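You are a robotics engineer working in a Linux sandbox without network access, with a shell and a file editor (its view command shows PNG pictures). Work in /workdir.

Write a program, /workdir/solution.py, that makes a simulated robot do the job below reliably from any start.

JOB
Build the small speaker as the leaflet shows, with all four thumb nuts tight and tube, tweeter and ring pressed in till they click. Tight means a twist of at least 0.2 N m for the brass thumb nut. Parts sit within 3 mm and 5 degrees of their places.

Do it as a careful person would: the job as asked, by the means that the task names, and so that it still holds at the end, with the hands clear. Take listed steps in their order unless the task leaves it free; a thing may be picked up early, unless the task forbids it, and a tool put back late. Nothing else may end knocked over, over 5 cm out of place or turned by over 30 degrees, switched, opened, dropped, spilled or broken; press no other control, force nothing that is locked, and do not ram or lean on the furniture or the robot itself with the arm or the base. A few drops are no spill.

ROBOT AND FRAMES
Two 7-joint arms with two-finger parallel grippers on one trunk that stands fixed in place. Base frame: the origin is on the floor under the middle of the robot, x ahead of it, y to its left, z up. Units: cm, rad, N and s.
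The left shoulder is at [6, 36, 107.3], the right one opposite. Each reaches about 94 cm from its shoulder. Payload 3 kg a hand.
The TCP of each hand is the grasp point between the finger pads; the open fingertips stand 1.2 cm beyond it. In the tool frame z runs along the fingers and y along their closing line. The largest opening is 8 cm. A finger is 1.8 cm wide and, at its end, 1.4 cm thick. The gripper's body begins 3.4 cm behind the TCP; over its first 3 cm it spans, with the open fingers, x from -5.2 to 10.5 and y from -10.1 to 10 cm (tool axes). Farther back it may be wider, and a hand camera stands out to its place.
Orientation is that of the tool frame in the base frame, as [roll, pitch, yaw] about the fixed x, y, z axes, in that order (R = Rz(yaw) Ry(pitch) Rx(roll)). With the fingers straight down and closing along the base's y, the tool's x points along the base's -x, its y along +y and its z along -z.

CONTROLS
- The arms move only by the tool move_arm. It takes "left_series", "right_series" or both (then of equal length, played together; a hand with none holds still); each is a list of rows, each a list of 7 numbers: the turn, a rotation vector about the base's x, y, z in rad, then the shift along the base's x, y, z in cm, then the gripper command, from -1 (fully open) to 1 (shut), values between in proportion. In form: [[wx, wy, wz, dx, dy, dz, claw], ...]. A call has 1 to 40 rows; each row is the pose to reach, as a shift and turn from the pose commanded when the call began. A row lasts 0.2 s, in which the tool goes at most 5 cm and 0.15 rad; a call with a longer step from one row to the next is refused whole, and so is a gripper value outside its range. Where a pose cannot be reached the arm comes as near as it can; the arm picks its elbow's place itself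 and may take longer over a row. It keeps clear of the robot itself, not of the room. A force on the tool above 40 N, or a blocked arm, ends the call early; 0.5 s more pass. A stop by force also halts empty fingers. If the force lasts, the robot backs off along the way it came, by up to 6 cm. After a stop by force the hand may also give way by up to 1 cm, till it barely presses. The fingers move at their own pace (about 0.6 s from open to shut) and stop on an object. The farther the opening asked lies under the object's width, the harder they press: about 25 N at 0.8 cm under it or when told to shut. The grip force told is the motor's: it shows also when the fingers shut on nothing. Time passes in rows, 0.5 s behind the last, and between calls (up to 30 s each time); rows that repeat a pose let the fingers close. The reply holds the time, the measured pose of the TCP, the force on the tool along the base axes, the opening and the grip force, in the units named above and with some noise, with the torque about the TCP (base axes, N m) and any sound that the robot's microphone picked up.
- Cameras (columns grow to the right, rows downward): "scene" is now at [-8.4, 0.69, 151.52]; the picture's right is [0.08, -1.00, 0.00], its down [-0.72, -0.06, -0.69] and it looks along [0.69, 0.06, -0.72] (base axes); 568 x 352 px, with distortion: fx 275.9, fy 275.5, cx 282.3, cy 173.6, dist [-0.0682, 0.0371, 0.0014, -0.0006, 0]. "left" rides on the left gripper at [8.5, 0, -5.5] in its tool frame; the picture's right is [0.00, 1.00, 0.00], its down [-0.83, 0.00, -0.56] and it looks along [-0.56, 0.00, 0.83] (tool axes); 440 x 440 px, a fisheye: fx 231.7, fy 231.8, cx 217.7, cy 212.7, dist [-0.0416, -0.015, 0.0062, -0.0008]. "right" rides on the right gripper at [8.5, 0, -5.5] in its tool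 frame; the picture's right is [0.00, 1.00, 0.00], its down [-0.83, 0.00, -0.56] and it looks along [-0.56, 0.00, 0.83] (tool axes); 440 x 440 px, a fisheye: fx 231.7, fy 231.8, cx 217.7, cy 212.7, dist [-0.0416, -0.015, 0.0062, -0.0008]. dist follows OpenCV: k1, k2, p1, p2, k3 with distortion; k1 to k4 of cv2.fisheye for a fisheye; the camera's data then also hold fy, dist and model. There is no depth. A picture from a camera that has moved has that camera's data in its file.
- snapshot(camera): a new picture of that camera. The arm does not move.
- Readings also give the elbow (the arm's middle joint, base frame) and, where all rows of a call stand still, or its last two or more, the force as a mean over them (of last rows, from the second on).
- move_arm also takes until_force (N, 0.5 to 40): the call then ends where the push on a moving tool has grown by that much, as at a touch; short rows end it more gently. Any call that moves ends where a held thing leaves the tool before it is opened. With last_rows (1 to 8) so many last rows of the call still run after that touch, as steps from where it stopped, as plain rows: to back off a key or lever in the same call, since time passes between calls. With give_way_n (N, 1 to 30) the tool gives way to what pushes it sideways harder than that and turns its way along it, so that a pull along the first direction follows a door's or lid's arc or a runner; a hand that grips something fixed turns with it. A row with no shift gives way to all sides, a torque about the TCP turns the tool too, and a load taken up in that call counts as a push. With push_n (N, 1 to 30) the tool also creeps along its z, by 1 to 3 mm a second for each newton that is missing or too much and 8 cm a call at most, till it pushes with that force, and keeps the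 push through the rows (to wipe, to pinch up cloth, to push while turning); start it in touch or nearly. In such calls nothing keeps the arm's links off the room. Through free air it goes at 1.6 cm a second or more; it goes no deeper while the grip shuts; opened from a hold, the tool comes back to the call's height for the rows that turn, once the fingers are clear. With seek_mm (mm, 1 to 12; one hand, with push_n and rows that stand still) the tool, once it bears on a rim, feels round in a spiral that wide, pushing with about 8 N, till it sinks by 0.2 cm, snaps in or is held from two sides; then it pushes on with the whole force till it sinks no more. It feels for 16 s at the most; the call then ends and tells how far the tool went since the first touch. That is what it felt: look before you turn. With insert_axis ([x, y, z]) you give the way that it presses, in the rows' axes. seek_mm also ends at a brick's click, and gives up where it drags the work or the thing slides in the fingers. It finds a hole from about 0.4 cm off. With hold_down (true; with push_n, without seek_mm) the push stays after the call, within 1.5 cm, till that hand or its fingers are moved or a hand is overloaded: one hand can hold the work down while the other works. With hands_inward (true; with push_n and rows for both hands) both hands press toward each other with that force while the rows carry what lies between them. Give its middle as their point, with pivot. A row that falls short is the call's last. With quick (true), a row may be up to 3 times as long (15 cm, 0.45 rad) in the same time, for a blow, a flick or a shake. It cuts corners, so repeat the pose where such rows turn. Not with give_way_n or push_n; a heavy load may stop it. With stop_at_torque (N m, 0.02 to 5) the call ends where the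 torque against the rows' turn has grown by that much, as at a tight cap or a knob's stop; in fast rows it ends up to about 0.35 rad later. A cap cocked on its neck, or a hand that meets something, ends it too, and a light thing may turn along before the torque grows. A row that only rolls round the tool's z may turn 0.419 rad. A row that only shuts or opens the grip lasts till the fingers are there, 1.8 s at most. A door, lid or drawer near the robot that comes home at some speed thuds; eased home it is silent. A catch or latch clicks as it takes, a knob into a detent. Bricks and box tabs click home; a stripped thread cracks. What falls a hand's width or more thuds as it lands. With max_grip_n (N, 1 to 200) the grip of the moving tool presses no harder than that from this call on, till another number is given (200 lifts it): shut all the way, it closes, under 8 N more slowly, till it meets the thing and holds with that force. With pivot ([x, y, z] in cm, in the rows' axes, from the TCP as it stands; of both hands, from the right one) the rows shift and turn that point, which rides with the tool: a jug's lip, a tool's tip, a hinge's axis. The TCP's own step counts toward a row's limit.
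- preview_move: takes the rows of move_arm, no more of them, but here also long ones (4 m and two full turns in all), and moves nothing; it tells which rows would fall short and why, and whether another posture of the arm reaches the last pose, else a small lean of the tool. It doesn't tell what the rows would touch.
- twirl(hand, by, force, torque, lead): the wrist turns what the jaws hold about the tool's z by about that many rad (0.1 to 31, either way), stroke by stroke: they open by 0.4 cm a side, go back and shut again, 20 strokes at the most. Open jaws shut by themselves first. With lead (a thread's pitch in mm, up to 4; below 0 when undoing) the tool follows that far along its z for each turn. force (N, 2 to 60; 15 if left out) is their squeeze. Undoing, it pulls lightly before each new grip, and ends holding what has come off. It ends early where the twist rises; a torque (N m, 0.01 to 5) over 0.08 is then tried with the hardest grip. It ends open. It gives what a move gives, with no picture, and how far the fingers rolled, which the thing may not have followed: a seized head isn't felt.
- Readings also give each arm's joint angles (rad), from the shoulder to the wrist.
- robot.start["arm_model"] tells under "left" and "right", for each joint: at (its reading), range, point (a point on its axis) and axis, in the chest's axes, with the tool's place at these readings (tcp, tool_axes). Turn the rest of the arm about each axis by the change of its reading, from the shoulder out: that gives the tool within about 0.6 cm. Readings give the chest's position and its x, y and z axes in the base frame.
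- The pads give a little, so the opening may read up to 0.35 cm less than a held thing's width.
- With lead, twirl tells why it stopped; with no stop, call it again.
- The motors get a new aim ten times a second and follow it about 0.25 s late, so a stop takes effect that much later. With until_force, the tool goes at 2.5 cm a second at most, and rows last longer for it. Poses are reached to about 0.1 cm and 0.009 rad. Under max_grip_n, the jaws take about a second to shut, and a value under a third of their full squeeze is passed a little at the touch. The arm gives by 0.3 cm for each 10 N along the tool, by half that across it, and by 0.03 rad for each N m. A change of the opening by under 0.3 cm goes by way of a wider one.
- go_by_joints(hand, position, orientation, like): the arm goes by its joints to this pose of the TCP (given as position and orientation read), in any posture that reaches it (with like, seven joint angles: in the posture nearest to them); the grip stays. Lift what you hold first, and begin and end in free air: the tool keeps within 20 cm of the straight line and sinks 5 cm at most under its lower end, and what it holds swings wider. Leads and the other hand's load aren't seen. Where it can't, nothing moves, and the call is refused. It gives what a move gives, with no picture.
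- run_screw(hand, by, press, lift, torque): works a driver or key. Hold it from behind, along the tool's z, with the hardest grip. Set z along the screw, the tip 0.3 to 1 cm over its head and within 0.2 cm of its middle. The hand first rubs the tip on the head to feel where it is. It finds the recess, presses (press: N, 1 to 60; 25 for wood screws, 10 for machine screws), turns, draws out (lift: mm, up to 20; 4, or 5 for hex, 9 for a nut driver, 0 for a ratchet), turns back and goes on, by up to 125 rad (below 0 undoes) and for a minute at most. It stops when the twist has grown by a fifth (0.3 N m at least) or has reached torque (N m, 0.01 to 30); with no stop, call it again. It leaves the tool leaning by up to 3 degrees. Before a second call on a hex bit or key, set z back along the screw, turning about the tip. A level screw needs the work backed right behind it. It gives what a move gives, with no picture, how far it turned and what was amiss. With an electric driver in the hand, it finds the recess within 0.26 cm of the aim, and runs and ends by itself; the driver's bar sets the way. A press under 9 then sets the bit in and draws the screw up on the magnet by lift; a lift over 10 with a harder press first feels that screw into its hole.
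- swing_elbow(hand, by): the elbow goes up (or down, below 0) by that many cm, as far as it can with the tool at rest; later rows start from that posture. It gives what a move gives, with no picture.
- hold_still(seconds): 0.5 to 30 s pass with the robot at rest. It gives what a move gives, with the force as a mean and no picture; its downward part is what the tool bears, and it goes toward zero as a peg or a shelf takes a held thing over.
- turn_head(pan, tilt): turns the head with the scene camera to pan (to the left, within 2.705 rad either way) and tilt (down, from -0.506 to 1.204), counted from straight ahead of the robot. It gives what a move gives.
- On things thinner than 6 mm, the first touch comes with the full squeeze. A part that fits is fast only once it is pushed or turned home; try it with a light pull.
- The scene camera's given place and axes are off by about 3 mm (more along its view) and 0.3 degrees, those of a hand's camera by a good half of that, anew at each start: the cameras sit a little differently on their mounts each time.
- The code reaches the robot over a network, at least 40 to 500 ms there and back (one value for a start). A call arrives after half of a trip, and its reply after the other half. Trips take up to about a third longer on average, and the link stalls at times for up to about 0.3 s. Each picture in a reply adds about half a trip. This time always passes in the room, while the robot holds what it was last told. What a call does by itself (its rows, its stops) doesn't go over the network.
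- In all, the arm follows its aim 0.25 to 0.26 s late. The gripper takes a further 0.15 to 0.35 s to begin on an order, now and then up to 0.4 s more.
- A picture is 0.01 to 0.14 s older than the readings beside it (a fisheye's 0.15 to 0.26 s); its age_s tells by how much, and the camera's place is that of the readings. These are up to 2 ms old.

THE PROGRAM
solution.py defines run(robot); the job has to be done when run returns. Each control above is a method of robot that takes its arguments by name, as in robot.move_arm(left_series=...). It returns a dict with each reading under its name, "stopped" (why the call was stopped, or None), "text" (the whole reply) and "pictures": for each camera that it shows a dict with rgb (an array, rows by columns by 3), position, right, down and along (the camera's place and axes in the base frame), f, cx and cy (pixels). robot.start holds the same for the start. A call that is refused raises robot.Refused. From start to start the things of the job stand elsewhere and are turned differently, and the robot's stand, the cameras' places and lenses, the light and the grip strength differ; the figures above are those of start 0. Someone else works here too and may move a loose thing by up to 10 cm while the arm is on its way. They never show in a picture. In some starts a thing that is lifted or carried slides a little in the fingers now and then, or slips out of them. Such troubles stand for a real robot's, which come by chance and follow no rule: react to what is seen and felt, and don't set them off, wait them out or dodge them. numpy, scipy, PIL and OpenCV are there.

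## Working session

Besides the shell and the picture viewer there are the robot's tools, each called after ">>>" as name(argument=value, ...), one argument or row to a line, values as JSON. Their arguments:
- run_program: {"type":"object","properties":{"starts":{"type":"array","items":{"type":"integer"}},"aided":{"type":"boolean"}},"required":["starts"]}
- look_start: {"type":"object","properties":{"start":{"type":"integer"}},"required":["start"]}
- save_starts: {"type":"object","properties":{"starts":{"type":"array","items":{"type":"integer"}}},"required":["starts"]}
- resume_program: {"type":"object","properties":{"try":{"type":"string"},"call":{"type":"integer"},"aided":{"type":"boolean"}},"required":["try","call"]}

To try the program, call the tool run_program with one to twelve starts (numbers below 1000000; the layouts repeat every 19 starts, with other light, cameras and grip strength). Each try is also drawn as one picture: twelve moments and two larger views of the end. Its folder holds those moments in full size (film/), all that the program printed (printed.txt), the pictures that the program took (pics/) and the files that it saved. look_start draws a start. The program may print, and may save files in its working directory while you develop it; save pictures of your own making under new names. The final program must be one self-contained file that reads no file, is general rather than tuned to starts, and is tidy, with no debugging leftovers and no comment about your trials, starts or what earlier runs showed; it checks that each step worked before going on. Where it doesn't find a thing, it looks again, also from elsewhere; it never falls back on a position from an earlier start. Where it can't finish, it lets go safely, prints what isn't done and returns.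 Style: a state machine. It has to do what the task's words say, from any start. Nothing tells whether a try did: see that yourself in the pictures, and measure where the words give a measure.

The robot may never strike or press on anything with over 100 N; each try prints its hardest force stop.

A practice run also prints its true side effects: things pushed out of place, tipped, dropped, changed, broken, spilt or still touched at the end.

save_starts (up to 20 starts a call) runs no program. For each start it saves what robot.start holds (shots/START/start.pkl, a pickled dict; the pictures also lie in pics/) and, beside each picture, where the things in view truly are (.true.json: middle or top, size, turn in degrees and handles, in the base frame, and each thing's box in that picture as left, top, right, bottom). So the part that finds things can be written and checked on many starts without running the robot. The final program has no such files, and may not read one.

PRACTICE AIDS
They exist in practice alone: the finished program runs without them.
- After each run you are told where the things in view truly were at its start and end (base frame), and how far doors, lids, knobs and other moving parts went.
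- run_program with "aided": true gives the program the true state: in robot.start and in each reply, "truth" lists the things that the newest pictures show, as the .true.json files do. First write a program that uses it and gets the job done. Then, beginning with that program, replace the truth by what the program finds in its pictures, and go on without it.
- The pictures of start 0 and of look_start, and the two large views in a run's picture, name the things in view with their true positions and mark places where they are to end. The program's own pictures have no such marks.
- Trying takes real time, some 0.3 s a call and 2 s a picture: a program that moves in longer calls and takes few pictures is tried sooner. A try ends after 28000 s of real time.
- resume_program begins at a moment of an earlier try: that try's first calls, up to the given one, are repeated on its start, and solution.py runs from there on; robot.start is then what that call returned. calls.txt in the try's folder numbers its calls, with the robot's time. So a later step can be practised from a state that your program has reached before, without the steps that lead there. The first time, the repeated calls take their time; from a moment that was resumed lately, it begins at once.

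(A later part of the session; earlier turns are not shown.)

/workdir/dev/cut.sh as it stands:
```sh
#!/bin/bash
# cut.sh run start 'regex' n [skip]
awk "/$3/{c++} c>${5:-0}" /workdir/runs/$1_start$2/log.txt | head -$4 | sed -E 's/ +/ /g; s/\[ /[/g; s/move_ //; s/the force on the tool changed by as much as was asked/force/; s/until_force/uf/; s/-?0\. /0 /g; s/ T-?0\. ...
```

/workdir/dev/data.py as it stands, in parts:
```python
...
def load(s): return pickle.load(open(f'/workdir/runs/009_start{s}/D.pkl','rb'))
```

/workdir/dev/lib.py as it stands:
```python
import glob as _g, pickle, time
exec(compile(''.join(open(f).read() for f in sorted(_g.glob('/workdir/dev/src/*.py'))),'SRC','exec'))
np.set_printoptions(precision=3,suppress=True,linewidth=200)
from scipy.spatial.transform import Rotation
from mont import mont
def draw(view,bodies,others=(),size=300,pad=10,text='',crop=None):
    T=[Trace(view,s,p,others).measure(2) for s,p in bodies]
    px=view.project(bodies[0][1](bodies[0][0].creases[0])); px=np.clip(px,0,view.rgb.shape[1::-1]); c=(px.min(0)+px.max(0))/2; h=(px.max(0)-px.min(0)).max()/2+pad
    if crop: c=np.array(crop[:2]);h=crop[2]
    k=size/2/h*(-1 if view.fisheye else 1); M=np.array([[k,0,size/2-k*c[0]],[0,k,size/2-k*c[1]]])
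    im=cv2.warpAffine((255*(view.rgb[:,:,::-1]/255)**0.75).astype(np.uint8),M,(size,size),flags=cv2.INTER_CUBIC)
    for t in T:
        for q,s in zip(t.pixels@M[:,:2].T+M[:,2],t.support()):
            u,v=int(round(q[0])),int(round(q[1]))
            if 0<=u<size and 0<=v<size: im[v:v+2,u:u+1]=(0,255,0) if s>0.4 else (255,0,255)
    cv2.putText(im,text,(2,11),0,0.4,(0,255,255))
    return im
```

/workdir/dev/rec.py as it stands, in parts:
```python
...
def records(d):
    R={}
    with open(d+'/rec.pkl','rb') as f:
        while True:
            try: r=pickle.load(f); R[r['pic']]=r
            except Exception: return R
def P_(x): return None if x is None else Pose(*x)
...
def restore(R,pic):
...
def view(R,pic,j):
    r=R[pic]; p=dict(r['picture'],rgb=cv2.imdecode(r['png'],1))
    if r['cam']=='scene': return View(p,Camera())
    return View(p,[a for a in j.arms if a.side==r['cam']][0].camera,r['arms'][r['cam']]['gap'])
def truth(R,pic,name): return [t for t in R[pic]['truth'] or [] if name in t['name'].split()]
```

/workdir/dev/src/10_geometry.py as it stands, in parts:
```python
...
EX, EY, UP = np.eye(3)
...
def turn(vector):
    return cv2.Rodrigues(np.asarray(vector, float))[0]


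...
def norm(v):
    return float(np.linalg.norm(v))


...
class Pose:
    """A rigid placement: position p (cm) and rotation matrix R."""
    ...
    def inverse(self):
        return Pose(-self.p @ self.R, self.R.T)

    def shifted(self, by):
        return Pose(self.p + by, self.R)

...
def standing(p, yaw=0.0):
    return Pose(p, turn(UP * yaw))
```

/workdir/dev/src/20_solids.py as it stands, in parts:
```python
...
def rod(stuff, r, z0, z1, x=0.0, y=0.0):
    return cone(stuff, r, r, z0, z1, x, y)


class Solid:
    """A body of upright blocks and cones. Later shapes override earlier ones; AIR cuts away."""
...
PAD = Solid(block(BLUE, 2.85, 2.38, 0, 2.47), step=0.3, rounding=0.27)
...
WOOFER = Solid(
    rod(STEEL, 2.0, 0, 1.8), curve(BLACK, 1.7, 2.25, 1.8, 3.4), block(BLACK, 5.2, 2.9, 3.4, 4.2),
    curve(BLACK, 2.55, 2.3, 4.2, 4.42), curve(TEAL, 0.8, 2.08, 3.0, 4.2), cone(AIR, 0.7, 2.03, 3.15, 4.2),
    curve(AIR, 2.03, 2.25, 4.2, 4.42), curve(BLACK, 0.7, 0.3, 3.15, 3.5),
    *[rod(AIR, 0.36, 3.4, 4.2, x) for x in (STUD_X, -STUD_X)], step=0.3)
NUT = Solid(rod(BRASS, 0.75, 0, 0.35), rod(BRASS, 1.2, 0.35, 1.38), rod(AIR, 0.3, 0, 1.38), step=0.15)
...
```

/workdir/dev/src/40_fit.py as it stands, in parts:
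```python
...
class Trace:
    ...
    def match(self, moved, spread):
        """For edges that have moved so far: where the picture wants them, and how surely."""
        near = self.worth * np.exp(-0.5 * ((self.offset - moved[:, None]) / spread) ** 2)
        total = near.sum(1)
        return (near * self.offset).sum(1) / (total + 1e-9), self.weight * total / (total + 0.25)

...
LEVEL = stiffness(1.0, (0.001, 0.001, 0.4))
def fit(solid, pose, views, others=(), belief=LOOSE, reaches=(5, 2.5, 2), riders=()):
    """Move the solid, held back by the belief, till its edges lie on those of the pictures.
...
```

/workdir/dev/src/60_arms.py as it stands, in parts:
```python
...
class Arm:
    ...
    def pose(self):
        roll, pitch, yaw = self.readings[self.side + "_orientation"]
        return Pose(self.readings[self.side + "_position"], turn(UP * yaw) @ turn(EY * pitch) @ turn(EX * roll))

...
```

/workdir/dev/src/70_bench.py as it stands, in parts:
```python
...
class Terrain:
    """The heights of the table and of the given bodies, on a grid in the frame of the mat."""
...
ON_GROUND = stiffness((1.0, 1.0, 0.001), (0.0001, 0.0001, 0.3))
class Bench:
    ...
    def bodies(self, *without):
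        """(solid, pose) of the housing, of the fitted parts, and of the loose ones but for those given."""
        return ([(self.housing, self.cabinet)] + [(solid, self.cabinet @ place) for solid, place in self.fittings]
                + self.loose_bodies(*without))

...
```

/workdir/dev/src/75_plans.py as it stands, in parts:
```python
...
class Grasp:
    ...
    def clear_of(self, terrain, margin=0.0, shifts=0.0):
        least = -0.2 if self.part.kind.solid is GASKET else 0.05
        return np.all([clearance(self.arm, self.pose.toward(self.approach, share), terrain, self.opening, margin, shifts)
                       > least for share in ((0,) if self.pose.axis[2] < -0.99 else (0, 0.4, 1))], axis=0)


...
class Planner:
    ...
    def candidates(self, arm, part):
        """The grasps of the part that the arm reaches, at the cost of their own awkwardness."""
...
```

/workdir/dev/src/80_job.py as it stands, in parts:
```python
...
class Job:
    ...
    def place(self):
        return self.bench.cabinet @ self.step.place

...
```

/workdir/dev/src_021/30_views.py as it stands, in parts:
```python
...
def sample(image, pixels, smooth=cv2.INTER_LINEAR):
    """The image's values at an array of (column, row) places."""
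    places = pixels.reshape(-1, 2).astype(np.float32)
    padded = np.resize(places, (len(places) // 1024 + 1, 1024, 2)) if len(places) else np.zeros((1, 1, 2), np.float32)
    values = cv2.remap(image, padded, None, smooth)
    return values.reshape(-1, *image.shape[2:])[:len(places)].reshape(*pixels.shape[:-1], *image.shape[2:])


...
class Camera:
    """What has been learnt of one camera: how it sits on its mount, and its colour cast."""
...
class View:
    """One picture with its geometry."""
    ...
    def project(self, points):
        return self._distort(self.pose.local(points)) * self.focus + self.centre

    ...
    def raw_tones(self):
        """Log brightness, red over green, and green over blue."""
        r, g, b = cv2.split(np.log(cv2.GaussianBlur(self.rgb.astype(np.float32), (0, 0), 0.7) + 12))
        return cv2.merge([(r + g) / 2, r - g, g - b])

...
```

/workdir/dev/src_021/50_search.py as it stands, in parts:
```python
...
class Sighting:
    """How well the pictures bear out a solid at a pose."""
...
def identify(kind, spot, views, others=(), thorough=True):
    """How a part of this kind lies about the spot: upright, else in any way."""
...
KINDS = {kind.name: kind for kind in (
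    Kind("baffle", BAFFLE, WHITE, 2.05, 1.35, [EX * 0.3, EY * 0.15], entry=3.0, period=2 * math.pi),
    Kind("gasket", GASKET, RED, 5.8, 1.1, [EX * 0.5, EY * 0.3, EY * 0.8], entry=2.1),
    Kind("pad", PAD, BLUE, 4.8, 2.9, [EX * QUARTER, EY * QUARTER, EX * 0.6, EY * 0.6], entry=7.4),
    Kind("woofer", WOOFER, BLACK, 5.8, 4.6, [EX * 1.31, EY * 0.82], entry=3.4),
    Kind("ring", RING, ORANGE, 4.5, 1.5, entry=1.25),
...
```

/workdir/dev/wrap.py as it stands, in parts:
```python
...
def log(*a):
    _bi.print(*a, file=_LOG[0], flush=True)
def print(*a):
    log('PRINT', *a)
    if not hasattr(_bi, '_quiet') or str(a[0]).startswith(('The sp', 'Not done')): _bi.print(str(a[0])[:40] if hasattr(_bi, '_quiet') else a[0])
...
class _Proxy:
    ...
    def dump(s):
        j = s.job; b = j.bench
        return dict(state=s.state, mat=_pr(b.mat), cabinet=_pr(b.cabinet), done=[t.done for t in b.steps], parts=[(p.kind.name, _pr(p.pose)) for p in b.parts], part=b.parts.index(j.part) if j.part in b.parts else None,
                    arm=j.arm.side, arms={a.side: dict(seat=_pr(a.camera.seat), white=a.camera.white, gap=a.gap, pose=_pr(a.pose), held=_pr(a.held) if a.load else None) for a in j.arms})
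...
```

View /tmp/m.png

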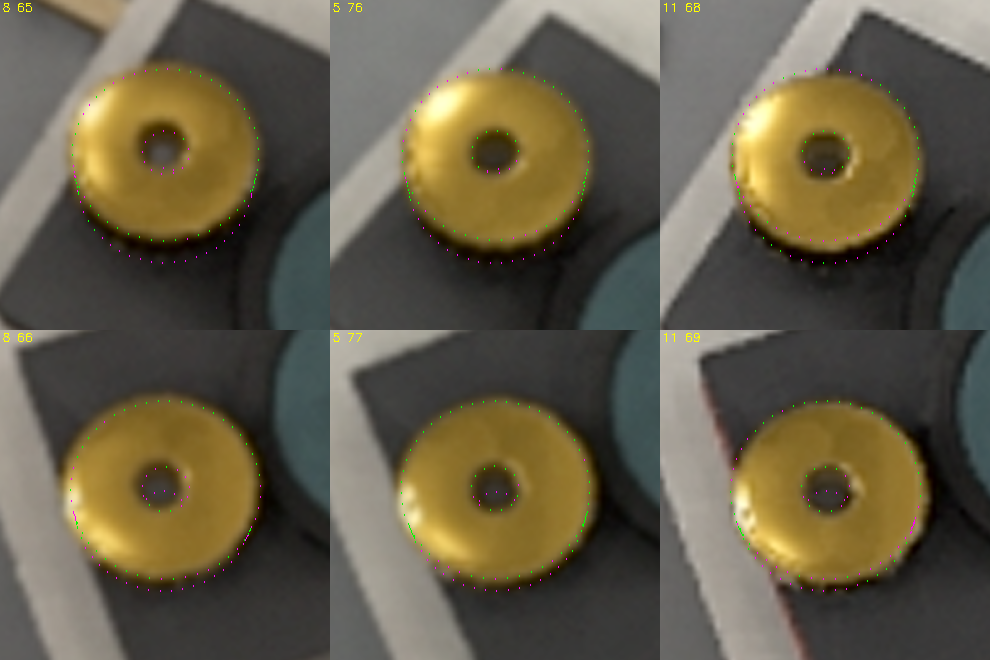

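```bash
cd /workdir; grep -nE "^==|PRINT" runs/025_start10/log.txt | awk '/right front nut/{c=1} c' | sed -E 's/ cpu.*//; s/== //; s/\[right /[/' | tr '\n' ';' | cut -c1-2600; echo; W=170 dev/cut.sh 025 10 '== start_nut \[right rear' 16
```

```text
457:locate [front nut] t489;465:pick [front nut] t497;470:carry [front nut] t504;478:start_nut [front nut] t514;485:spin_nut [front nut] t528;502:tighten [front nut] t592;509:check [front nut] t601;518:PRINT right front nut: the part does not sit in its place;519:recover [front nut] t607;521:choose [front nut] t608;523:locate [front nut] t608;530:choose [front nut] t617;532:slide_cabinet [front nut] t617;544:choose [front nut] t633;546:locate [front nut] t633;555:pick [front nut] t648;560:carry [front nut] t655;562:PRINT right front nut: the nut slipped out of the fingers;563:recover [front nut] t658;566:choose [front nut] t661;567:search [front nut] t661;581:choose [front nut] t673;583:locate [front nut] t673;589:PRINT right front nut: the nut is not where it was;590:recover [front nut] t679;592:choose [front nut] t681;593:search [front nut] t681;606:choose [front nut] t689;608:locate [front nut] t689;614:reach_nut [front nut] t696;617:spin_nut [front nut] t699;620:tighten [front nut] t704;627:check [front nut] t713;636:choose [front nut] t718;638:locate [rear nut] t718;645:pick [rear nut] t727;650:carry [rear nut] t734;652:PRINT right rear nut: the nut slipped out of the fingers;653:recover [rear nut] t736;656:choose [rear nut] t738;657:search [rear nut] t738;669:choose [rear nut] t744;671:locate [rear nut] t744;678:pick [rear nut] t752;683:carry [rear nut] t757;690:start_nut [rear nut] t764;695:PRINT right rear nut: the nut did not catch its thread;696:recover [rear nut] t777;699:carry [rear nut] t780;707:start_nut [rear nut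] t790;712:PRINT right rear nut: the nut did not catch its thread;713:recover [rear nut] t803;716:carry [rear nut] t806;724:start_nut [rear nut] t817;729:PRINT right rear nut: the nut did not catch its thread;730:recover [rear nut] t830;733:set_down [rear nut] t833;740:choose [rear nut] t842;742:locate [rear nut] t842;749:pick [rear nut] t848;754:carry [rear nut] t853;762:start_nut [rear nut] t861;767:PRINT right rear nut: the nut did not catch its thread;768:recover [rear nut] t874;771:carry [rear nut] t877;779:start_nut [rear nut] t888;784:PRINT right rear nut: the nut did not catch its thread;785:recover [rear nut] t901;788:carry [rear nut] t904;796:start_nut [rear nut] t914;801:PRINT right rear nut: the nut did not catch its thread;802:recover [rear nut] t927;805:set_down [rear nut] t929;812:choose [rear nut] t938;814:locate [rear nut] t938;821:pick [rear nut] t945;826:carry [rear nut] t952;834:start_nut [rear nut] t960;839:PRINT right rear nut: the nut did not catch its thread;840:recover [rear nut] t973;843:carry [rear nut] t

== start_nut [right rear nut] t764 cpu70
 405 t766 r[5][0 0 0 0 0 -1.39 1. ] uf=4 -> [75.84 -13.66 85.88] F[-0.2 -0.8 -0.4] gap2.42/25 j7 -2.78 
 406 t771 r[22][0 0 -2.83 0.13 0.05 -0.06 1. ] push_n=4 -> [76.03 -13.6 85.34] F[3. -0.5 4.6] gap2.42/25 j7 -0.08 
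 407 t774 r[16][0 0 -2.06 -0.07 -0.11 0.77 1. ] push_n=4 -> [75.93 -13.76 85.36] F[0.2 -1.4 3.6] gap2.42/25 j7 1.81 
 408 t777 r[11][0 0 0 0.02 -0.04 1.08 1. ] uf=8 -> [75.92 -13.79 86.13] F[-0.3 -0.3 -0.5] gap2.42/25 j7 1.81 
PRINT right rear nut: the nut did not catch its thread
== recover [right rear nut] t777 cpu71
 409 t778 r[3][0 0 0 -0.01 -0.03 1.39 1. ] uf=7 -> [75.82 -13.8 87.61] F[1.1 0.1 0.1] gap2.42/25 j7 1.80 
 410 t780 r[3][0 0 0 -0.09 -0.01 2.98 1. ] -> [75.76 -13.94 90.52] F[-1.4 -0.1 -0.7] gap2.42/25 j7 1.80 
== carry [right rear nut] t780 cpu71
 411 t785 r[21][-0.01 0 2.8 -0.01 0.04 -1.6 1. ] -> [75.88 -13.76 88.98] F[-0.2 -0.6 -0.5] gap2.42/25 j7 -0.81 
 412 t788 r[16][0 0 2.1 0.03 0.12 -0.86 1. ] -> [75.88 -13.77 88.21] F[0.6 -0.2 0 ] gap2.42/25 j7 -2.81 
 413 t789 r[1][0 0 0 0 0.01 -0.43 1. ] uf=4 -> [75.87 -13.66 87.74] F[-0.2 0.2 -1.1] gap2.42/25 j7 -2.82 
 414 pic 101 right
 load nut [75.92 -13.66 86.01] yaw-22 tilt0.1 ERR [-0.09 -0.06 -0.3 ] tilt 180 dyaw -47 held [0.04 0.02 1.73] [0 0 -1.]
 cab True cabinet [71.62 -5.32 73.8 ] yaw1 tilt0.0 ERR [-0.08 -0.02 0 ] tilt 0 dyaw 0
```

```bash
cd /workdir; sed -n '657,690p' runs/025_start10/log.txt | sed -E 's/ +/ /g' | grep -E "pic|sight|part nut|load" | cut -c1-170;  sed -n '740,756p' runs/025_start10/log.txt | sed -E 's/ +/ /g' | grep -E "pic|sight|part nut|load" | cut -c1-170; grep -h "sight True nut" runs/025_start*/log.txt runs/021_start*/log.txt | sed -E 's/.*tilt([0-9.]+) ERR (\[.*\]) tilt ([0-9]+).*/\1 \3 \2/' | awk '$1>6 || $2>3' | sed -E 's/ +/ /g' | tr '\n' ';' | cut -c1-3000
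```

```text
 390 pic 96 right
 392 pic 97 right
 part nut [56.35 39.56 72.72] yaw0 tilt3.6
 part nut [55.58 26.14 73.71] yaw-0 tilt5.4
 part nut [ 60.17 -28.52 73.76] yaw-3 tilt24.3
 394 pic 98 right
 396 pic 99 right
 sight True nut [ 59.95 -28.8 73.55] yaw-0 tilt0.9 ERR [-0.06 0. -0.26] tilt 180 dyaw -46
== pick [right rear nut] t752 cpu70
 403 pic 100 right
 load nut [ 76.06 -13.61 85.97] yaw-22 tilt0.2 ERR [-0.04 -0.01 -0.24] tilt 179 dyaw -46 held [0.08 0.01 1.73] [ 0. 0. -1.]
 439 pic 104 right
 441 pic 105 right
 sight True nut [ 55.9 -16.79 73.55] yaw150 tilt1.1 ERR [-0.01 0.1 -0.26] tilt 180 dyaw -48
== pick [right rear nut] t848 cpu73
18.8 0 [-0.05 0.15 -0.16];10.5 18 [-0.07 -0.05 -0.14];12.9 0 [-0.07 0.2 -0.13];37.6 37 [0.02 0.04 0.03];37.1 37 [ 0.02 -0.01 -0.08];0.9 180 [-0.06 0. -0.26];1.1 180 [-0.01 0.1 -0.26];1.3 180 [-0.09 0.08 -0.26];0.0 180 [-0.16 0.09 -0.01];13.8 0 [ 0.02 0.11 -0.05];18.2 16 [ 0.06 -0.07 -0.11];17.3 16 [ 0.04 -0.06 -0.07];17.7 0 [-0.12 0.22 -0.19];89.1 90 [-0.1 -0.03 0. ];89.3 90 [-0.12 -0.01 -0.05];89.0 90 [-0.07 -0.02 -0.06];40.5 39 [ 0.07 -0.05 -0.01];39.7 39 [ 0.08 -0.06 0.01];28.0 37 [-0.05 -0.02 -0.3 ];35.6 37 [-0.03 0.01 -0.06];36.5 37 [-0.04 -0. -0.05];17.6 0 [-0.12 0.14 -0.08];13.4 0 [-0.04 0.09 -0.02];12.4 0 [-0.02 0.1 -0.05];16.9 0 [-0.03 0.12 -0.07];13.2 0 [ 0.03 0.13 -0.01];13.2 0 [ 0.05 0.08 -0.09];15.1 0 [ 0.01 0.13 -0.1 ];15.6 0 [-0. 0.15 -0.04];14.5 0 [-0.03 0.09 -0.13];48.0 49 [ 0.1 0.01 -0.01];11.7 0 [-0.03 0.13 -0.1 ];14.3 0 [ 0.03 0.2 -0.08];13.8 0 [-0.02 0.16 -0.12];14.4 0 [-0. 0.13 -0.08];14.7 0 [ 0.02 0.2 -0.12];16.1 0 [-0.01 0.19 -0.11];15.9 0 [-0.04 0.14 -0.06];15.1 0 [-0.01 0.19 -0.08];11.3 0 [-0.01 0.2 -0.07];9.9 0 [-0.05 0.19 -0.1 ];90.1 90 [-0.1 -0.02 0.05];90.1 90 [-0.11 -0. -0.02];87.7 90 [0.18 0.14 0.01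];90.9 90 [ 0.13 -0.02 -0. ];
```

```bash
cd /workdir/dev; cat > t_nut.py <<'E'
from rec import *
import sys,re
ims=[]
def nutpics(d):
    out=[];last=[]
    for l in open(d+'/log.txt'):
        m=re.match(r'\s+\d+ pic (\d+)',l)
        if m: last.append(int(m[1]))
        if l.startswith('=='): st=l.split()[1]; last=[]
        if 'sight True nut' in l and st=='locate': out.append(last[:])
    return out
for s,k in ((10,None),(10,0),(8,0),(14,1)):
    d='/workdir/runs/025_start%d'%s
    R=records(d); pics=(98,99) if k is None else nutpics(d)[k]
    for pic in list(pics[:2])+[pics[-1]+1]:
        j=restore(R,pic); v=view(R,pic,j)
        t=min(truth(R,pic,'nut'),key=lambda t:norm(t['centre']-(j.part.pose.p if j.part.pose else j.arm.pose.p)))
        P=Pose(np.array(t['centre'])-NUT.middle)
        px=v.project(np.array(t['centre']))
        im=draw(v,[(Solid(rod(BRASS,0.01,0,0.01)),P)],size=250,crop=(*px,36),text='%d %d t%d'%(s,pic,t['tilt']))
        ims.append(im)
cv2.imwrite('/tmp/m.png',np.vstack([np.hstack(ims[k::3]) for k in range(3)]))
E
OMP_NUM_THREADS=1 python t_nut.py
```

```text
(no output)
```

View /tmp/m.png

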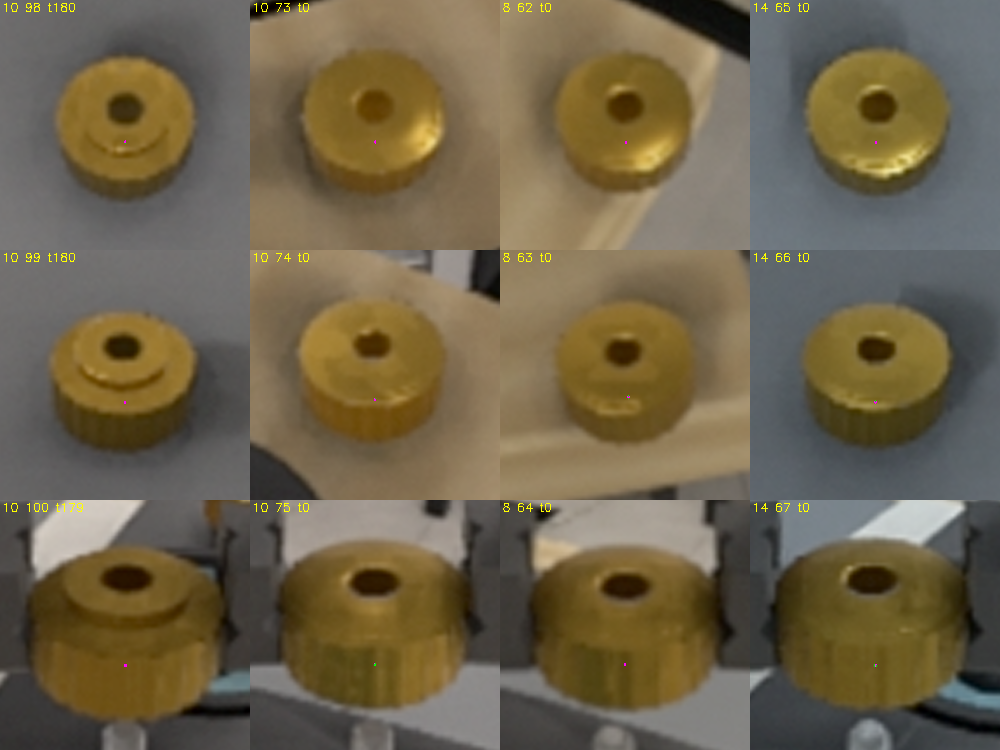

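```bash
cd /workdir/dev; cat >> rec.py <<'E'
import re
def sightings(d,name,state='locate'):
    """pic lists of each sight_part of this kind"""
    out=[];last=[]
    for l in open(d+'/log.txt'):
        m=re.match(r'\s+\d+ pic (\d+)',l)
        if m: last.append(int(m[1]))
        if l.startswith('=='): st=l.split()[1]; last=[]
        if 'sight True '+name in l and st==state: out.append(last[:])
    return out
E
cat > t_nut2.py <<'E'
from rec import *
import glob
C=[]
for d in sorted(glob.glob('/workdir/runs/025_start*')):
    S=sightings(d,'nut')
    if not S: continue
    R=records(d); n=0
    for pics in S:
        j=restore(R,pics[-1])
        if not j.part.pose: continue
        t=min(truth(R,pics[-1],'nut'),key=lambda t:norm(t['centre']-j.part.pose.p))
        if 3<t['tilt']<170 or t['centre'][2]>80 or (n>3 and t['tilt']<3): continue
        n+=1
        C.append((d[-2:],pics,[(R[p]['png'],R[p]['picture'],R[p]['arms'][R[p]['cam']]) for p in pics],t))
pickle.dump(C,open('/tmp/nuts.pkl','wb')); print(len(C))
E
OMP_NUM_THREADS=1 python t_nut2.py
cat > t_nut3.py <<'E'
from rec import *
C=pickle.load(open('/tmp/nuts.pkl','rb'))
def mk(x):
    c=Camera(); c.seat=P_(x[2]['seat']); c.white=x[2]['white']; return View(dict(x[1],rgb=cv2.imdecode(x[0],1)),c,x[2]['gap'])
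models=[Solid(rod(BRASS, r0, 0, b), rod(BRASS, r, b, h), rod(AIR, 0.3, 0, h), step=0.15) for r0,b,r,h in ((0.75,.35,1.2,1.38),(0.75,.28,1.2,1.38),(0.72,.28,1.22,1.38),(0.72,.22,1.22,1.38))]
res=[]
for s,pics,X,t in C:
    V=[mk(x) for x in X]; c=np.array(t['centre']); row=[]
    for M in models:
        for flip in (0,1):
            R_=turn(EY*math.pi*(flip!=(t['tilt']>90)))
            P=Pose(c-R_@M.middle,R_).shifted(UP*flip*(0.25 if t['tilt']<90 else -0.25))
            S=Sighting(M,fit(M,P,V,(),LEVEL,(5,3,2)),V); row+=[S.score,S.edges,S.middle[2]-c[2]]
    res.append(row); r=np.array(row).reshape(-1,2,3); print(s,pics,t['tilt'],(r[:,1,0]/r[:,0,0]).round(2),r[0,:,1:].ravel().round(2))
print(np.mean(res,0).reshape(-1,6))
E
OMP_NUM_THREADS=1 python t_nut3.py
```

```text
43
t0 [96, 97] 0 [0.78 0.79 0.8  0.83] [ 0.64 -0.09  0.49  0.26]
t0 [96, 97, 98] 0 [0.77 0.8  0.85 0.84] [ 0.63 -0.09  0.49  0.25]
t0 [96, 97, 98, 99] 0 [0.75 0.81 0.83 0.86] [ 0.63 -0.09  0.48  0.25]
t0 [102, 103] 0 [0.82 0.85 0.88 0.85] [ 0.74 -0.09  0.58  0.25]
10 [73, 74] 0 [0.81 0.8  0.83 0.85] [0.67 0.06 0.53 0.41]
10 [98, 99] 180 [0.89 0.92 0.91 0.89] [ 0.65  0.1   0.65 -0.26]
10 [104, 105] 180 [0.91 0.89 0.95 0.94] [ 0.62  0.09  0.63 -0.25]
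10 [110, 111] 180 [0.89 0.87 0.9  0.9 ] [ 0.59  0.1   0.58 -0.24]
10 [116, 117] 180 [0.93 0.92 0.96 0.98] [ 0.64  0.14  0.66 -0.19]
11 [65, 66] 0 [0.84 0.84 0.82 0.9 ] [ 0.73 -0.06  0.59  0.29]
11 [77, 78] 0 [0.82 0.83 0.82 0.84] [ 0.71 -0.06  0.56  0.28]
11 [83, 84] 0 [0.79 0.83 0.89 0.85] [ 0.71 -0.07  0.55  0.27]
11 [89, 90] 0 [0.83 0.84 0.82 0.85] [ 0.74 -0.01  0.59  0.32]
13 [70, 71] 0 [0.81 0.82 0.82 0.85] [ 0.67 -0.05  0.53  0.3 ]
13 [82, 83] 0 [0.82 0.82 0.81 0.85] [ 0.68 -0.11  0.55  0.24]
13 [82, 83, 84] 0 [0.81 0.82 0.81 0.84] [ 0.7  -0.11  0.56  0.23]
13 [88, 89] 0 [0.82 0.83 0.83 0.82] [ 0.7  -0.08  0.55  0.26]
14 [61, 62] 0 [0.81 0.82 0.82 0.83] [ 0.68 -0.02  0.53  0.32]
14 [65, 66] 0 [0.85 0.85 0.84 0.85] [ 0.69 -0.08  0.56  0.28]
14 [69, 70] 0 [0.86 0.84 0.81 0.81] [ 0.64 -0.1   0.52  0.26]
15 [71, 72] 0 [0.84 0.83 0.84 0.86] [ 0.73 -0.08  0.58  0.27]
15 [84, 85] 0 [0.8  0.81 0.8  0.82] [ 0.7  -0.07  0.54  0.28]
15 [88, 89] 0 [0.8  0.75 0.79 0.83] [ 0.62 -0.11  0.49  0.24]
15 [88, 89, 90] 0 [0.8  0.76 0.81 0.81] [ 0.65 -0.1   0.51  0.25]
16 [68, 69] 0 [0.76 0.79 0.79 0.83] [ 0.7  -0.06  0.53  0.28]
16 [73, 74] 0 [0.78 0.79 0.76 0.81] [ 0.64 -0.1   0.5   0.26]
16 [79, 80] 0 [0.78 0.8  0.85 0.85] [ 0.68 -0.07  0.53  0.27]
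16 [85, 86] 0 [0.78 0.84 0.83 0.85] [ 0.66 -0.12  0.51  0.22]
18 [59, 60] 0 [0.81 0.82 0.84 0.85] [ 0.69 -0.02  0.54  0.32]
18 [59, 60, 61] 0 [0.81 0.83 0.83 0.85] [ 0.7  -0.02  0.55  0.33]
18 [64, 65] 0 [0.8  0.82 0.83 0.82] [ 0.71 -0.08  0.55  0.26]
18 [69, 70] 0 [0.81 0.82 0.8  0.76] [ 0.71 -0.04  0.56  0.3 ]
t5 [73, 74] 0 [0.78 0.82 0.85 0.85] [ 0.69 -0.11  0.53  0.23]
t5 [78, 79] 0 [0.85 0.82 0.85 0.83] [ 0.69 -0.07  0.56  0.29]
t5 [78, 79, 80] 0 [0.83 0.81 0.81 0.84] [ 0.67 -0.11  0.54  0.25]
t6 [79, 80] 0 [0.78 0.82 0.84 0.86] [ 0.68 -0.03  0.52  0.31]
t6 [79, 80, 81] 0 [0.79 0.8  0.81 0.86] [ 0.64 -0.02  0.5   0.32]
t6 [87, 88] 0 [0.84 0.81 0.77 0.8 ] [ 0.65 -0.03  0.52  0.31]
t6 [91, 92] 0 [0.76 0.8  0.83 0.86] [0.66 0.01 0.51 0.34]
t8 [62, 63] 0 [0.82 0.82 0.8  0.84] [ 0.71 -0.09  0.56  0.25]
t8 [67, 68] 0 [0.81 0.82 0.82 0.85] [ 0.67 -0.03  0.53  0.31]
t8 [73, 74] 0 [0.8 0.8 0.8 0.8] [ 0.68 -0.07  0.53  0.27]
t8 [79, 80] 0 [0.79 0.8  0.79 0.82] [ 0.71 -0.09  0.55  0.26]
[[23.852  0.677 -0.05  19.384  0.544  0.231]
 [23.739  0.677 -0.048 19.526  0.549  0.174]
 [23.657  0.671 -0.078 19.66   0.551  0.141]
 [22.558  0.642 -0.084 19.078  0.539  0.08 ]]
```

```bash
cd /workdir; grep -n "slipped" runs/025_start1/log.txt; W=150 dev/cut.sh 025 1 'slipped out' 50 | grep -vE "^ [0-9]+ t[0-9]+ " | head -50
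```

```text
405:PRINT right woofer: the woofer slipped out of the fingers
PRINT right woofer: the woofer slipped out of the fingers
== recover [right woofer] t555 cpu57
== choose [right woofer] t558 cpu57
== search [right woofer] t558 cpu57
 256 pic 67 right
 258 pic 68 right
 cab True cabinet [75.91 -9.71 73.82] yaw0 tilt0.0 ERR [-0.09 -0.01 0.02] tilt 0 dyaw 0
 part woofer [52.98 -22.01 78.84] yaw-87 tilt157.3
 part nut [58.31 -44.5 73.66] yaw-0 tilt4.4
 part nut [73.98 -50.37 72.78] yaw-0 tilt2.1
 part nut [55.04 -0.57 72.83] yaw-0 tilt0.9
 part nut None
 part tube [85.97 34.17 73.04] yaw-0 tilt1.3
 part tweeter [61.4 -51.2 72.82] yaw0 tilt9.0
 part ring [72.83 -39.31 73.76] yaw0 tilt5.5
== choose [right woofer] t564 cpu58
== locate [right woofer] t564 cpu59
 260 pic 69 right
 262 pic 70 right
 sight False 
PRINT right woofer: the woofer is not where it was
== recover [right woofer] t574 cpu60
== choose [right woofer] t577 cpu60
== search [right woofer] t577 cpu60
 265 pic 71 right
 267 pic 72 right
 cab True cabinet [75.96 -9.74 73.82] yaw-0 tilt0.0 ERR [-0.04 -0.04 0.02] tilt 0 dyaw -0
 part woofer [61.7 -33.75 75.91] yaw-9 tilt75.8
 part nut [58.31 -44.5 73.66] yaw-0 tilt4.4
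 part nut [73.98 -50.37 72.78] yaw-0 tilt2.1
 part nut [55.04 -0.57 72.83] yaw-0 tilt0.9
 part nut None
 part tube [85.97 34.17 73.04] yaw-0 tilt1.3
 part tweeter [61.4 -51.2 72.82] yaw0 tilt9.0
 part ring [72.83 -39.31 73.76] yaw0 tilt5.5
== choose [right woofer] t584 cpu63
== locate [right woofer] t584 cpu63
 269 pic 73 right
 271 pic 74 right
```

```bash
cd /workdir/dev; cat > t_w.py <<'E'
from rec import *
R=records('/workdir/runs/025_start1'); ims=[]
for pic in (67,68,73,74):
    j=restore(R,75); v=view(R,pic,j)
    ims.append(draw(v,[(WOOFER,j.part.pose)],size=400,crop=(220,220,220)))
cv2.imwrite('/tmp/m.png',np.vstack([np.hstack(ims[:2]),np.hstack(ims[2:])]))
print(j.part.pose.p,j.part.pose.R, j.bench.mat.p)
for t in R[73]['truth']: print(t['name'],t['centre'],t.get('tilt'))
bare=Terrain(j.bench.mat,[])
for arm in j.arms:
    G=list(j.planner.candidates(arm,j.part)); print(len(G),sum(g.clear_of(bare) for g in G))
E
OMP_NUM_THREADS=1 python t_w.py
```

```text
[ 61.786 -33.859  75.796] [[ 0.988  0.038 -0.148]
 [-0.152  0.243 -0.958]
 [-0.     0.969  0.246]] [74.127 -7.691 73.817]
open speaker cabinet [76.0, -9.7, 79.3] 0
crossover board [76.0, -9.6, 76.3] 0
speaker baffle [75.9, -9.8, 82.2] 0
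damping pad [76.1, -1.2, 76.2] 0
fibre gasket [75.9, -1.3, 82.8] 0
small woofer [75.8, -1.3, 81.8] 0
damping pad [76.0, -18.1, 76.2] 0
fibre gasket [75.9, -18.3, 82.8] 0
small woofer [61.4, -36.0, 76.3] 76
brass thumb nut [54.9, -0.6, 73.7] 0
brass thumb nut [74.2, 31.7, 74.2] 90
brass thumb nut [73.9, -50.3, 73.7] 0
brass thumb nut [58.2, -44.5, 74.5] 0
dome tweeter [61.1, -51.0, 74.8] 0
waveguide ring [72.8, -39.3, 74.4] 0
bass tube [86.0, 34.1, 75.2] 0
0 0
0 0
```

View /tmp/m.png

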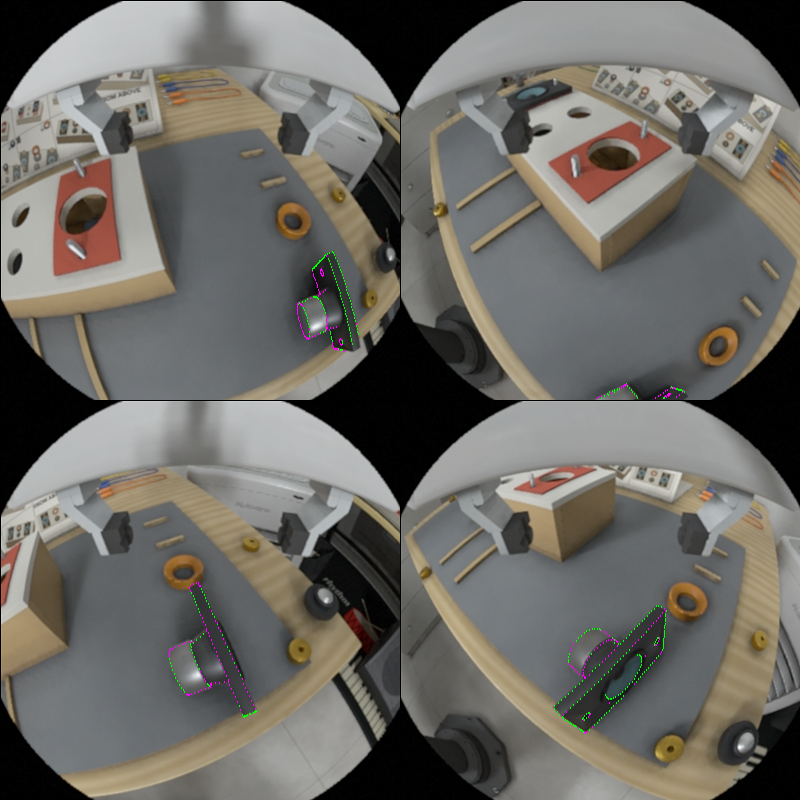

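```bash
cd /workdir; for s in 0 6 16; do echo START $s; awk '/== lay_in/{c=1} /== (locate|slide_cabinet) \[baffle/{c=0} /== (pick|carry)/{c=0} c' runs/025_start$s/log.txt | grep -E "^== (lay|nudge|check|locate|search)|PRINT|sight|cab |pic" | sed -E 's/ +/ /g; s/ cpu.*//; s/\[ /[/g; s/ [0-9]+ pic/ p/; s/cab True cabinet.*ERR/cab/; s/tilt 0 //; s/sight True//; s/== /\n/; s/ \[(left|right) pad\] t[0-9]+//; s/PRINT [a-z]* pad: the//' | tr -d '\n' | sed -E 's/(lay_in|nudge_pad)/\n\1/g' | cut -c1-520; echo; done
```

```text
START 0

lay_incheck p 28 left cab [0.01 -0.05 0.02] dyaw 0locate p 29 right p 30 right  pad [64.06 -17.77 73.82] yaw83 tilt0.0 ERR [-0.04 -0.07 0.05] dyaw 0
lay_incheck p 32 right cab [-0.02 -0.02 0.02] dyaw -0 p 33 right cab [-0.02 -0.05 0.02] dyaw -0  pad [76.8 -1. 74.43] yaw-180 tilt6.1 ERR [0.17 0.15 -0.54] dyaw -1
nudge_pad pad cannot be drawn to its placelocate p 34 right p 35 right sight False  pad is not where it wassearch p 36 right p 37 right cab [-0.03 -0.05 0.02] dyaw -0locate p 38 right p 39 right sight False  pad is not where it wassearch p 40 right p 41 right cab [-0.03 -0.05 0.02] dyaw -0locate p 42 right p 43 right  pad [76.51 -1.18 75.02] yaw1 tilt0.0 ERR [0.01 0.02 0.05] dyaw 0
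nudge_padcheck p 44 right cab [0.02 -0.03 0.02] dyaw -0 p 45 right cab [-0.01 -0.04 0.02] dyaw -0  pad [76.57 -1.05 74.73] yaw2 tilt5.3 ERR [0.15 0.07 -0.24] dyaw 1
nudge_pad pad cannot be drawn to its placelocate p 46 right p 47 right  pad [76.41 -1.57 75.45] yaw170 tilt35.9 ERR [-0.28 0.32 0.25] dyaw -11
nudge_pad fingertips missed the padlocate p 48 right p 49 right  pad [76.45 -1.25 75.02] yaw0 tilt0.0 ERR [-0.05 -0.05 0.05] dyaw -1
nudge_padcheck p 50 right cab [-0. 0. 0.02] dyaw -0 p 51 right cab [-0. -0.01 0.02] dyaw -0  pad [76.65 -1. 74.69] yaw1 tilt3.4 ERR [0.24 0.13 -0.28] dyaw -0
nudge_pad pad cannot be drawn to its placelocate p 52 right p 53 right  pad [76.41 -1.25 75.02] yaw1 tilt0.0 ERR [0.01 -0.05 0.05] dyaw -0
nudge_padcheck p 54 right cab [0.02 -0.03 0.02] dyaw -0 p 55 right cab [-0.02 -0.04 0.02] dyaw -0  pad [76.67 -1.04 74.69] yaw180 tilt1.9 ERR [0.21 0.06 -0.28] dyaw 1
nudge_pad pad cannot be drawn to its placelocate p 56 right p 57 right  pad [76.52 -1.17 75.02] yaw179 tilt0.0 ERR [0.02 -0.07 0.05] dyaw 0
nudge_padcheck p 58 right cab [-0.03 -0.04 0.02] dyaw 0 p 59 right cab [-0.04 -0.04 0.02] dyaw -0  pad [76.4 -1.12 74.79] yaw0 tilt3.4 ERR [0.06 0.05 -0.17] dyaw 0

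START 6

lay_incheck p 42 left cab [0.04 -0.04 0.03] dyaw -0 p 43 left cab [0.04 -0.03 0.03] dyaw -0  pad [78.58 9.13 74.56] yaw180 tilt9.2 ERR [0.12 -0.16 -0.42] dyaw 1
nudge_pad pad cannot be drawn to its placelocate p 44 left p 45 left  pad [78.37 9.19 74.87] yaw-1 tilt6.6 ERR [0.07 -0.07 -0.11] dyaw -0
nudge_pad pad cannot be drawn to its placelocate p 46 left p 47 left  pad [78.31 9.41 75.03] yaw-1 tilt0.0 ERR [0.01 0.01 0.06] dyaw 0
nudge_padcheck p 48 left cab [0.02 -0.02 0.03] dyaw -0 p 49 left cab [0.04 -0.02 0.03] dyaw -0  pad [78.41 9.44 74.84] yaw-0 tilt4.1 ERR [0.05 -0.02 -0.13] dyaw 1locate p 50 right p 51 right  pad [60.43 -36.5 73.84] yaw170 tilt0.0 ERR [0.03 -0. 0.08] dyaw -0
lay_incheck p 53 right cab [0.02 -0.06 0.03] dyaw -0

START 16

lay_incheck p 28 left cab [-0.06 -0.04 -0.03] dyaw 0locate p 29 right p 30 right  pad [64.4 -15.88 73.77] yaw4 tilt0.0 ERR [-0.1 0.02 0. ] dyaw 1
lay_incheck p 32 right cab [-0.09 -0.03 -0.03] dyaw 0
nudge_padcheck p 33 right cab [-0.08 -0.02 -0.03] dyaw 0 p 34 right cab [-0.07 -0.03 -0.03] dyaw 0  pad [75.99 -2.31 74.61] yaw-1 tilt16.9 ERR [-0.07 0.33 -0.4 ] dyaw -0
nudge_pad pad cannot be drawn to its placelocate p 35 right p 36 right  pad [76.75 -2.99 74.41] yaw179 tilt20.9 ERR [0.31 0.01 -0.64] dyaw 0
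nudge_pad pad cannot be drawn to its placelocate p 37 right p 38 right  pad [75.92 -2.98 74.97] yaw-1 tilt0.0 ERR [-0.08 0.02 0. ] dyaw 0
nudge_padcheck p 39 right cab [-0.06 -0.02 -0.03] dyaw 0 p 40 right cab [-0.07 -0.03 -0.03] dyaw 0  pad [75.91 -2.93 74.97] yaw179 tilt0.0 ERR [-0.09 -0.03 0. ] dyaw 0
```

```bash
cd /workdir/dev; cat > t_pad2.py <<'E'
from rec import *
ims=[]
for s,sets in ((0,((32,33),(34,35),(46,47))),(16,((33,34),(35,36)))):
    R=records('/workdir/runs/025_start%d'%s)
    for pics in sets:
        j=restore(R,pics[-1]); V=[view(R,p,j) for p in pics]
        t=min(truth(R,pics[-1],'pad'),key=lambda t:norm(t['centre']-j.place.p))
        P=standing(np.array(t['centre'])-PAD.middle,math.radians(t['yaw']+90)); O=j.bench.bodies(j.part)
        L=Sighting(PAD,fit(PAD,j.place,V,O,ON_GROUND,(9,5,3,2)),V,O); F=Sighting(PAD,fit(PAD,j.place,V,O,reaches=(9,5,3,2)),V,O)
        I=identify(KINDS['pad'],j.place.p,V,O)
        print(s,pics,'true off',(j.place.inverse()@P).p,*['| %.1f e%.2f c%.2f s%.2f t%.0f'%(S.score,S.edges,S.colour,S.shown,math.degrees(S.pose.tilt)) for S in (L,F,I)],L.pose.p-P.p)
        for v in V: ims.append(draw(v,[(PAD,L.pose)],O,size=240,pad=16,text='%d %s'%(s,pics)))
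cv2.imwrite('/tmp/m.png',np.vstack([np.hstack(ims[0::2]),np.hstack(ims[1::2])]))
E
OMP_NUM_THREADS=1 python t_pad2.py
```

```text
0 (32, 33) true off [ 0.043  0.017 -0.059] | 49.1 e0.43 c0.85 s1.97 t0 | 57.6 e0.52 c0.87 s1.97 t1 | 66.0 e0.63 c0.89 s1.99 t6 [0.065 0.05  0.059]
0 (34, 35) true off [ 0.048  0.045 -0.059] | 18.5 e0.31 c0.78 s1.73 t0 | 21.9 e0.35 c0.78 s1.73 t3 | 21.8 e0.35 c0.78 s1.73 t3 [-0.008 -0.002  0.059]
0 (46, 47) true off [ 0.042  0.036 -0.059] | 9.2 e0.30 c0.75 s1.68 t0 | 11.1 e0.31 c0.76 s1.68 t2 | 11.5 e0.31 c0.76 s1.68 t2 [-0.082 -0.073  0.059]
16 (33, 34) true off [-0.025 -0.083 -0.006] | 39.3 e0.29 c0.89 s2.00 t0 | 48.0 e0.35 c0.91 s2.00 t3 | 55.3 e0.40 c0.94 s2.00 t17 [-0.12   0.027  0.006]
16 (35, 36) true off [-0.031 -0.073 -0.006] | 37.6 e0.33 c0.86 s1.86 t0 | 37.3 e0.32 c0.86 s1.86 t3 | 37.9 e0.32 c0.86 s1.86 t1 [-0.08   0.018  0.006]
```

View /tmp/m.png

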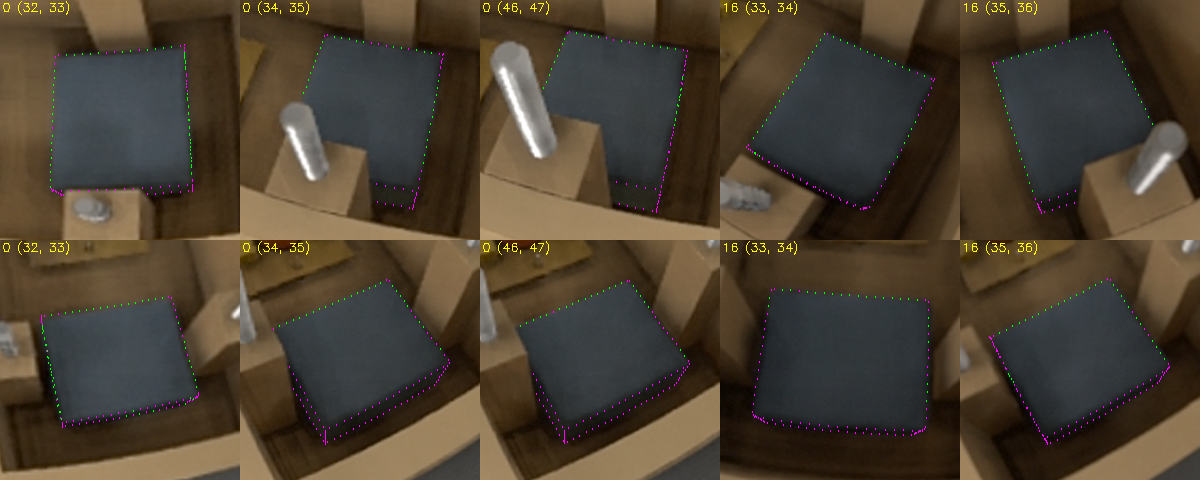

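```bash
cd /workdir/dev; cat > t_pad3.py <<'E'
from rec import *
import glob
C=[]
for d in sorted(glob.glob('/workdir/runs/025_start*')+glob.glob('/workdir/runs/021_start*')):
    R=records(d); n=0
    for p,r in R.items():
        if r['state']!='check' or n>=4: continue
        j=restore(R,p)
        if j.step.kind.solid is not PAD or not truth(R,p,'pad'): continue
        t=min(truth(R,p,'pad'),key=lambda t:norm(t['centre']-j.place.p)); n+=1
        C.append((d[-11:],{p:r},t))
pickle.dump(C,open('/tmp/pads.pkl','wb')); print(len(C))
for name,R,t in C[::3]:
    p=next(iter(R)); j=restore(R,p); v=view(R,p,j)
    c=np.array(t['centre']); T=v.raw_tones()-v.camera.white.astype(np.float32)
    a=sample(T,v.project(c+[[x,y,1.23] for x in (-1.5,0,1.5) for y in (-1.5,0,1.5)]))
    b=sample(T,v.project(c+[[x,y,-1.23] for x in (-1.5,0,1.5) for y in (-3.3,3.3)]))
    print(name,p,t['tilt'],a.mean(0).round(2),a.std(0).round(2),b.mean(0).round(2),b.std(0).round(2))
E
OMP_NUM_THREADS=1 python t_pad3.py
```

```text
71
/021_start0 28 0 [ 4.01 -0.14 -0.11] [0.13 0.01 0.02] [3.86 0.25 0.37] [0.39 0.02 0.04]
/021_start0 41 0 [ 3.96 -0.15 -0.13] [0.16 0.01 0.01] [3.83 0.1  0.15] [0.31 0.14 0.18]
/021_start1 44 0 [ 3.83 -0.15 -0.12] [0.06 0.01 0.01] [3.83 0.23 0.35] [0.26 0.03 0.05]
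021_start13 30 0 [ 4.03 -0.15 -0.11] [0.12 0.01 0.02] [3.95 0.22 0.35] [0.36 0.02 0.03]
021_start14 29 0 [ 4.08 -0.16 -0.13] [0.17 0.02 0.01] [3.98 0.21 0.34] [0.4  0.02 0.03]
021_start17 33 0 [ 3.95 -0.14 -0.09] [0.14 0.05 0.04] [3.79 0.24 0.37] [0.28 0.02 0.01]
021_start17 48 0 [ 3.79 -0.14 -0.1 ] [0.05 0.02 0.01] [3.77 0.14 0.23] [0.15 0.11 0.17]
/021_start3 34 0 [ 4.15 -0.16 -0.13] [0.12 0.02 0.01] [4.   0.22 0.36] [0.38 0.02 0.02]
/021_start4 29 0 [ 4.   -0.14 -0.11] [0.16 0.01 0.02] [3.89 0.23 0.35] [0.34 0.02 0.02]
/021_start5 39 0 [ 4.21 -0.14 -0.1 ] [0.21 0.06 0.05] [4.1  0.22 0.35] [0.36 0.03 0.02]
/021_start7 28 0 [ 4.08 -0.14 -0.11] [0.15 0.02 0.02] [3.97 0.25 0.38] [0.39 0.03 0.05]
/021_start7 35 0 [ 4.01 -0.15 -0.11] [0.18 0.02 0.02] [3.93 0.09 0.16] [0.31 0.14 0.18]
/025_start0 28 0 [ 4.   -0.15 -0.12] [0.14 0.01 0.01] [3.83 0.23 0.35] [0.41 0.02 0.05]
/025_start0 44 0 [ 3.96 -0.13 -0.09] [0.06 0.02 0.01] [3.76 0.28 0.37] [0.45 0.05 0.02]
025_start10 30 0 [ 4.06 -0.16 -0.12] [0.12 0.01 0.01] [3.95 0.22 0.35] [0.35 0.03 0.04]
025_start11 29 0 [ 4.03 -0.15 -0.12] [0.17 0.01 0.01] [3.88 0.24 0.36] [0.36 0.04 0.03]
025_start13 40 0 [ 4.02 -0.16 -0.13] [0.1  0.02 0.01] [3.92 0.22 0.36] [0.34 0.02 0.03]
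025_start14 33 0 [ 3.91 -0.16 -0.13] [0.09 0.01 0.01] [3.8  0.22 0.34] [0.37 0.02 0.02]
025_start15 40 0 [ 4.1  -0.15 -0.12] [0.06 0.01 0.01] [4.04 0.23 0.38] [0.35 0.03 0.05]
025_start16 33 0 [ 3.82 -0.14 -0.1 ] [0.04 0.01 0.01] [3.67 0.26 0.33] [0.38 0.05 0.02]
025_start18 33 0 [ 3.98 -0.15 -0.12] [0.08 0.01 0.01] [3.84 0.24 0.37] [0.32 0.01 0.03]
/025_start5 40 0 [ 3.84 -0.14 -0.09] [0.04 0.01 0.01] [3.71 0.26 0.42] [0.28 0.04 0.04]
/025_start6 43 0 [ 4.05 -0.17 -0.14] [0.16 0.01 0.01] [4.   0.19 0.32] [0.35 0.02 0.02]
/025_start8 30 0 [ 4.14 -0.16 -0.13] [0.14 0.02 0.01] [4.01 0.22 0.36] [0.39 0.03 0.05]
```

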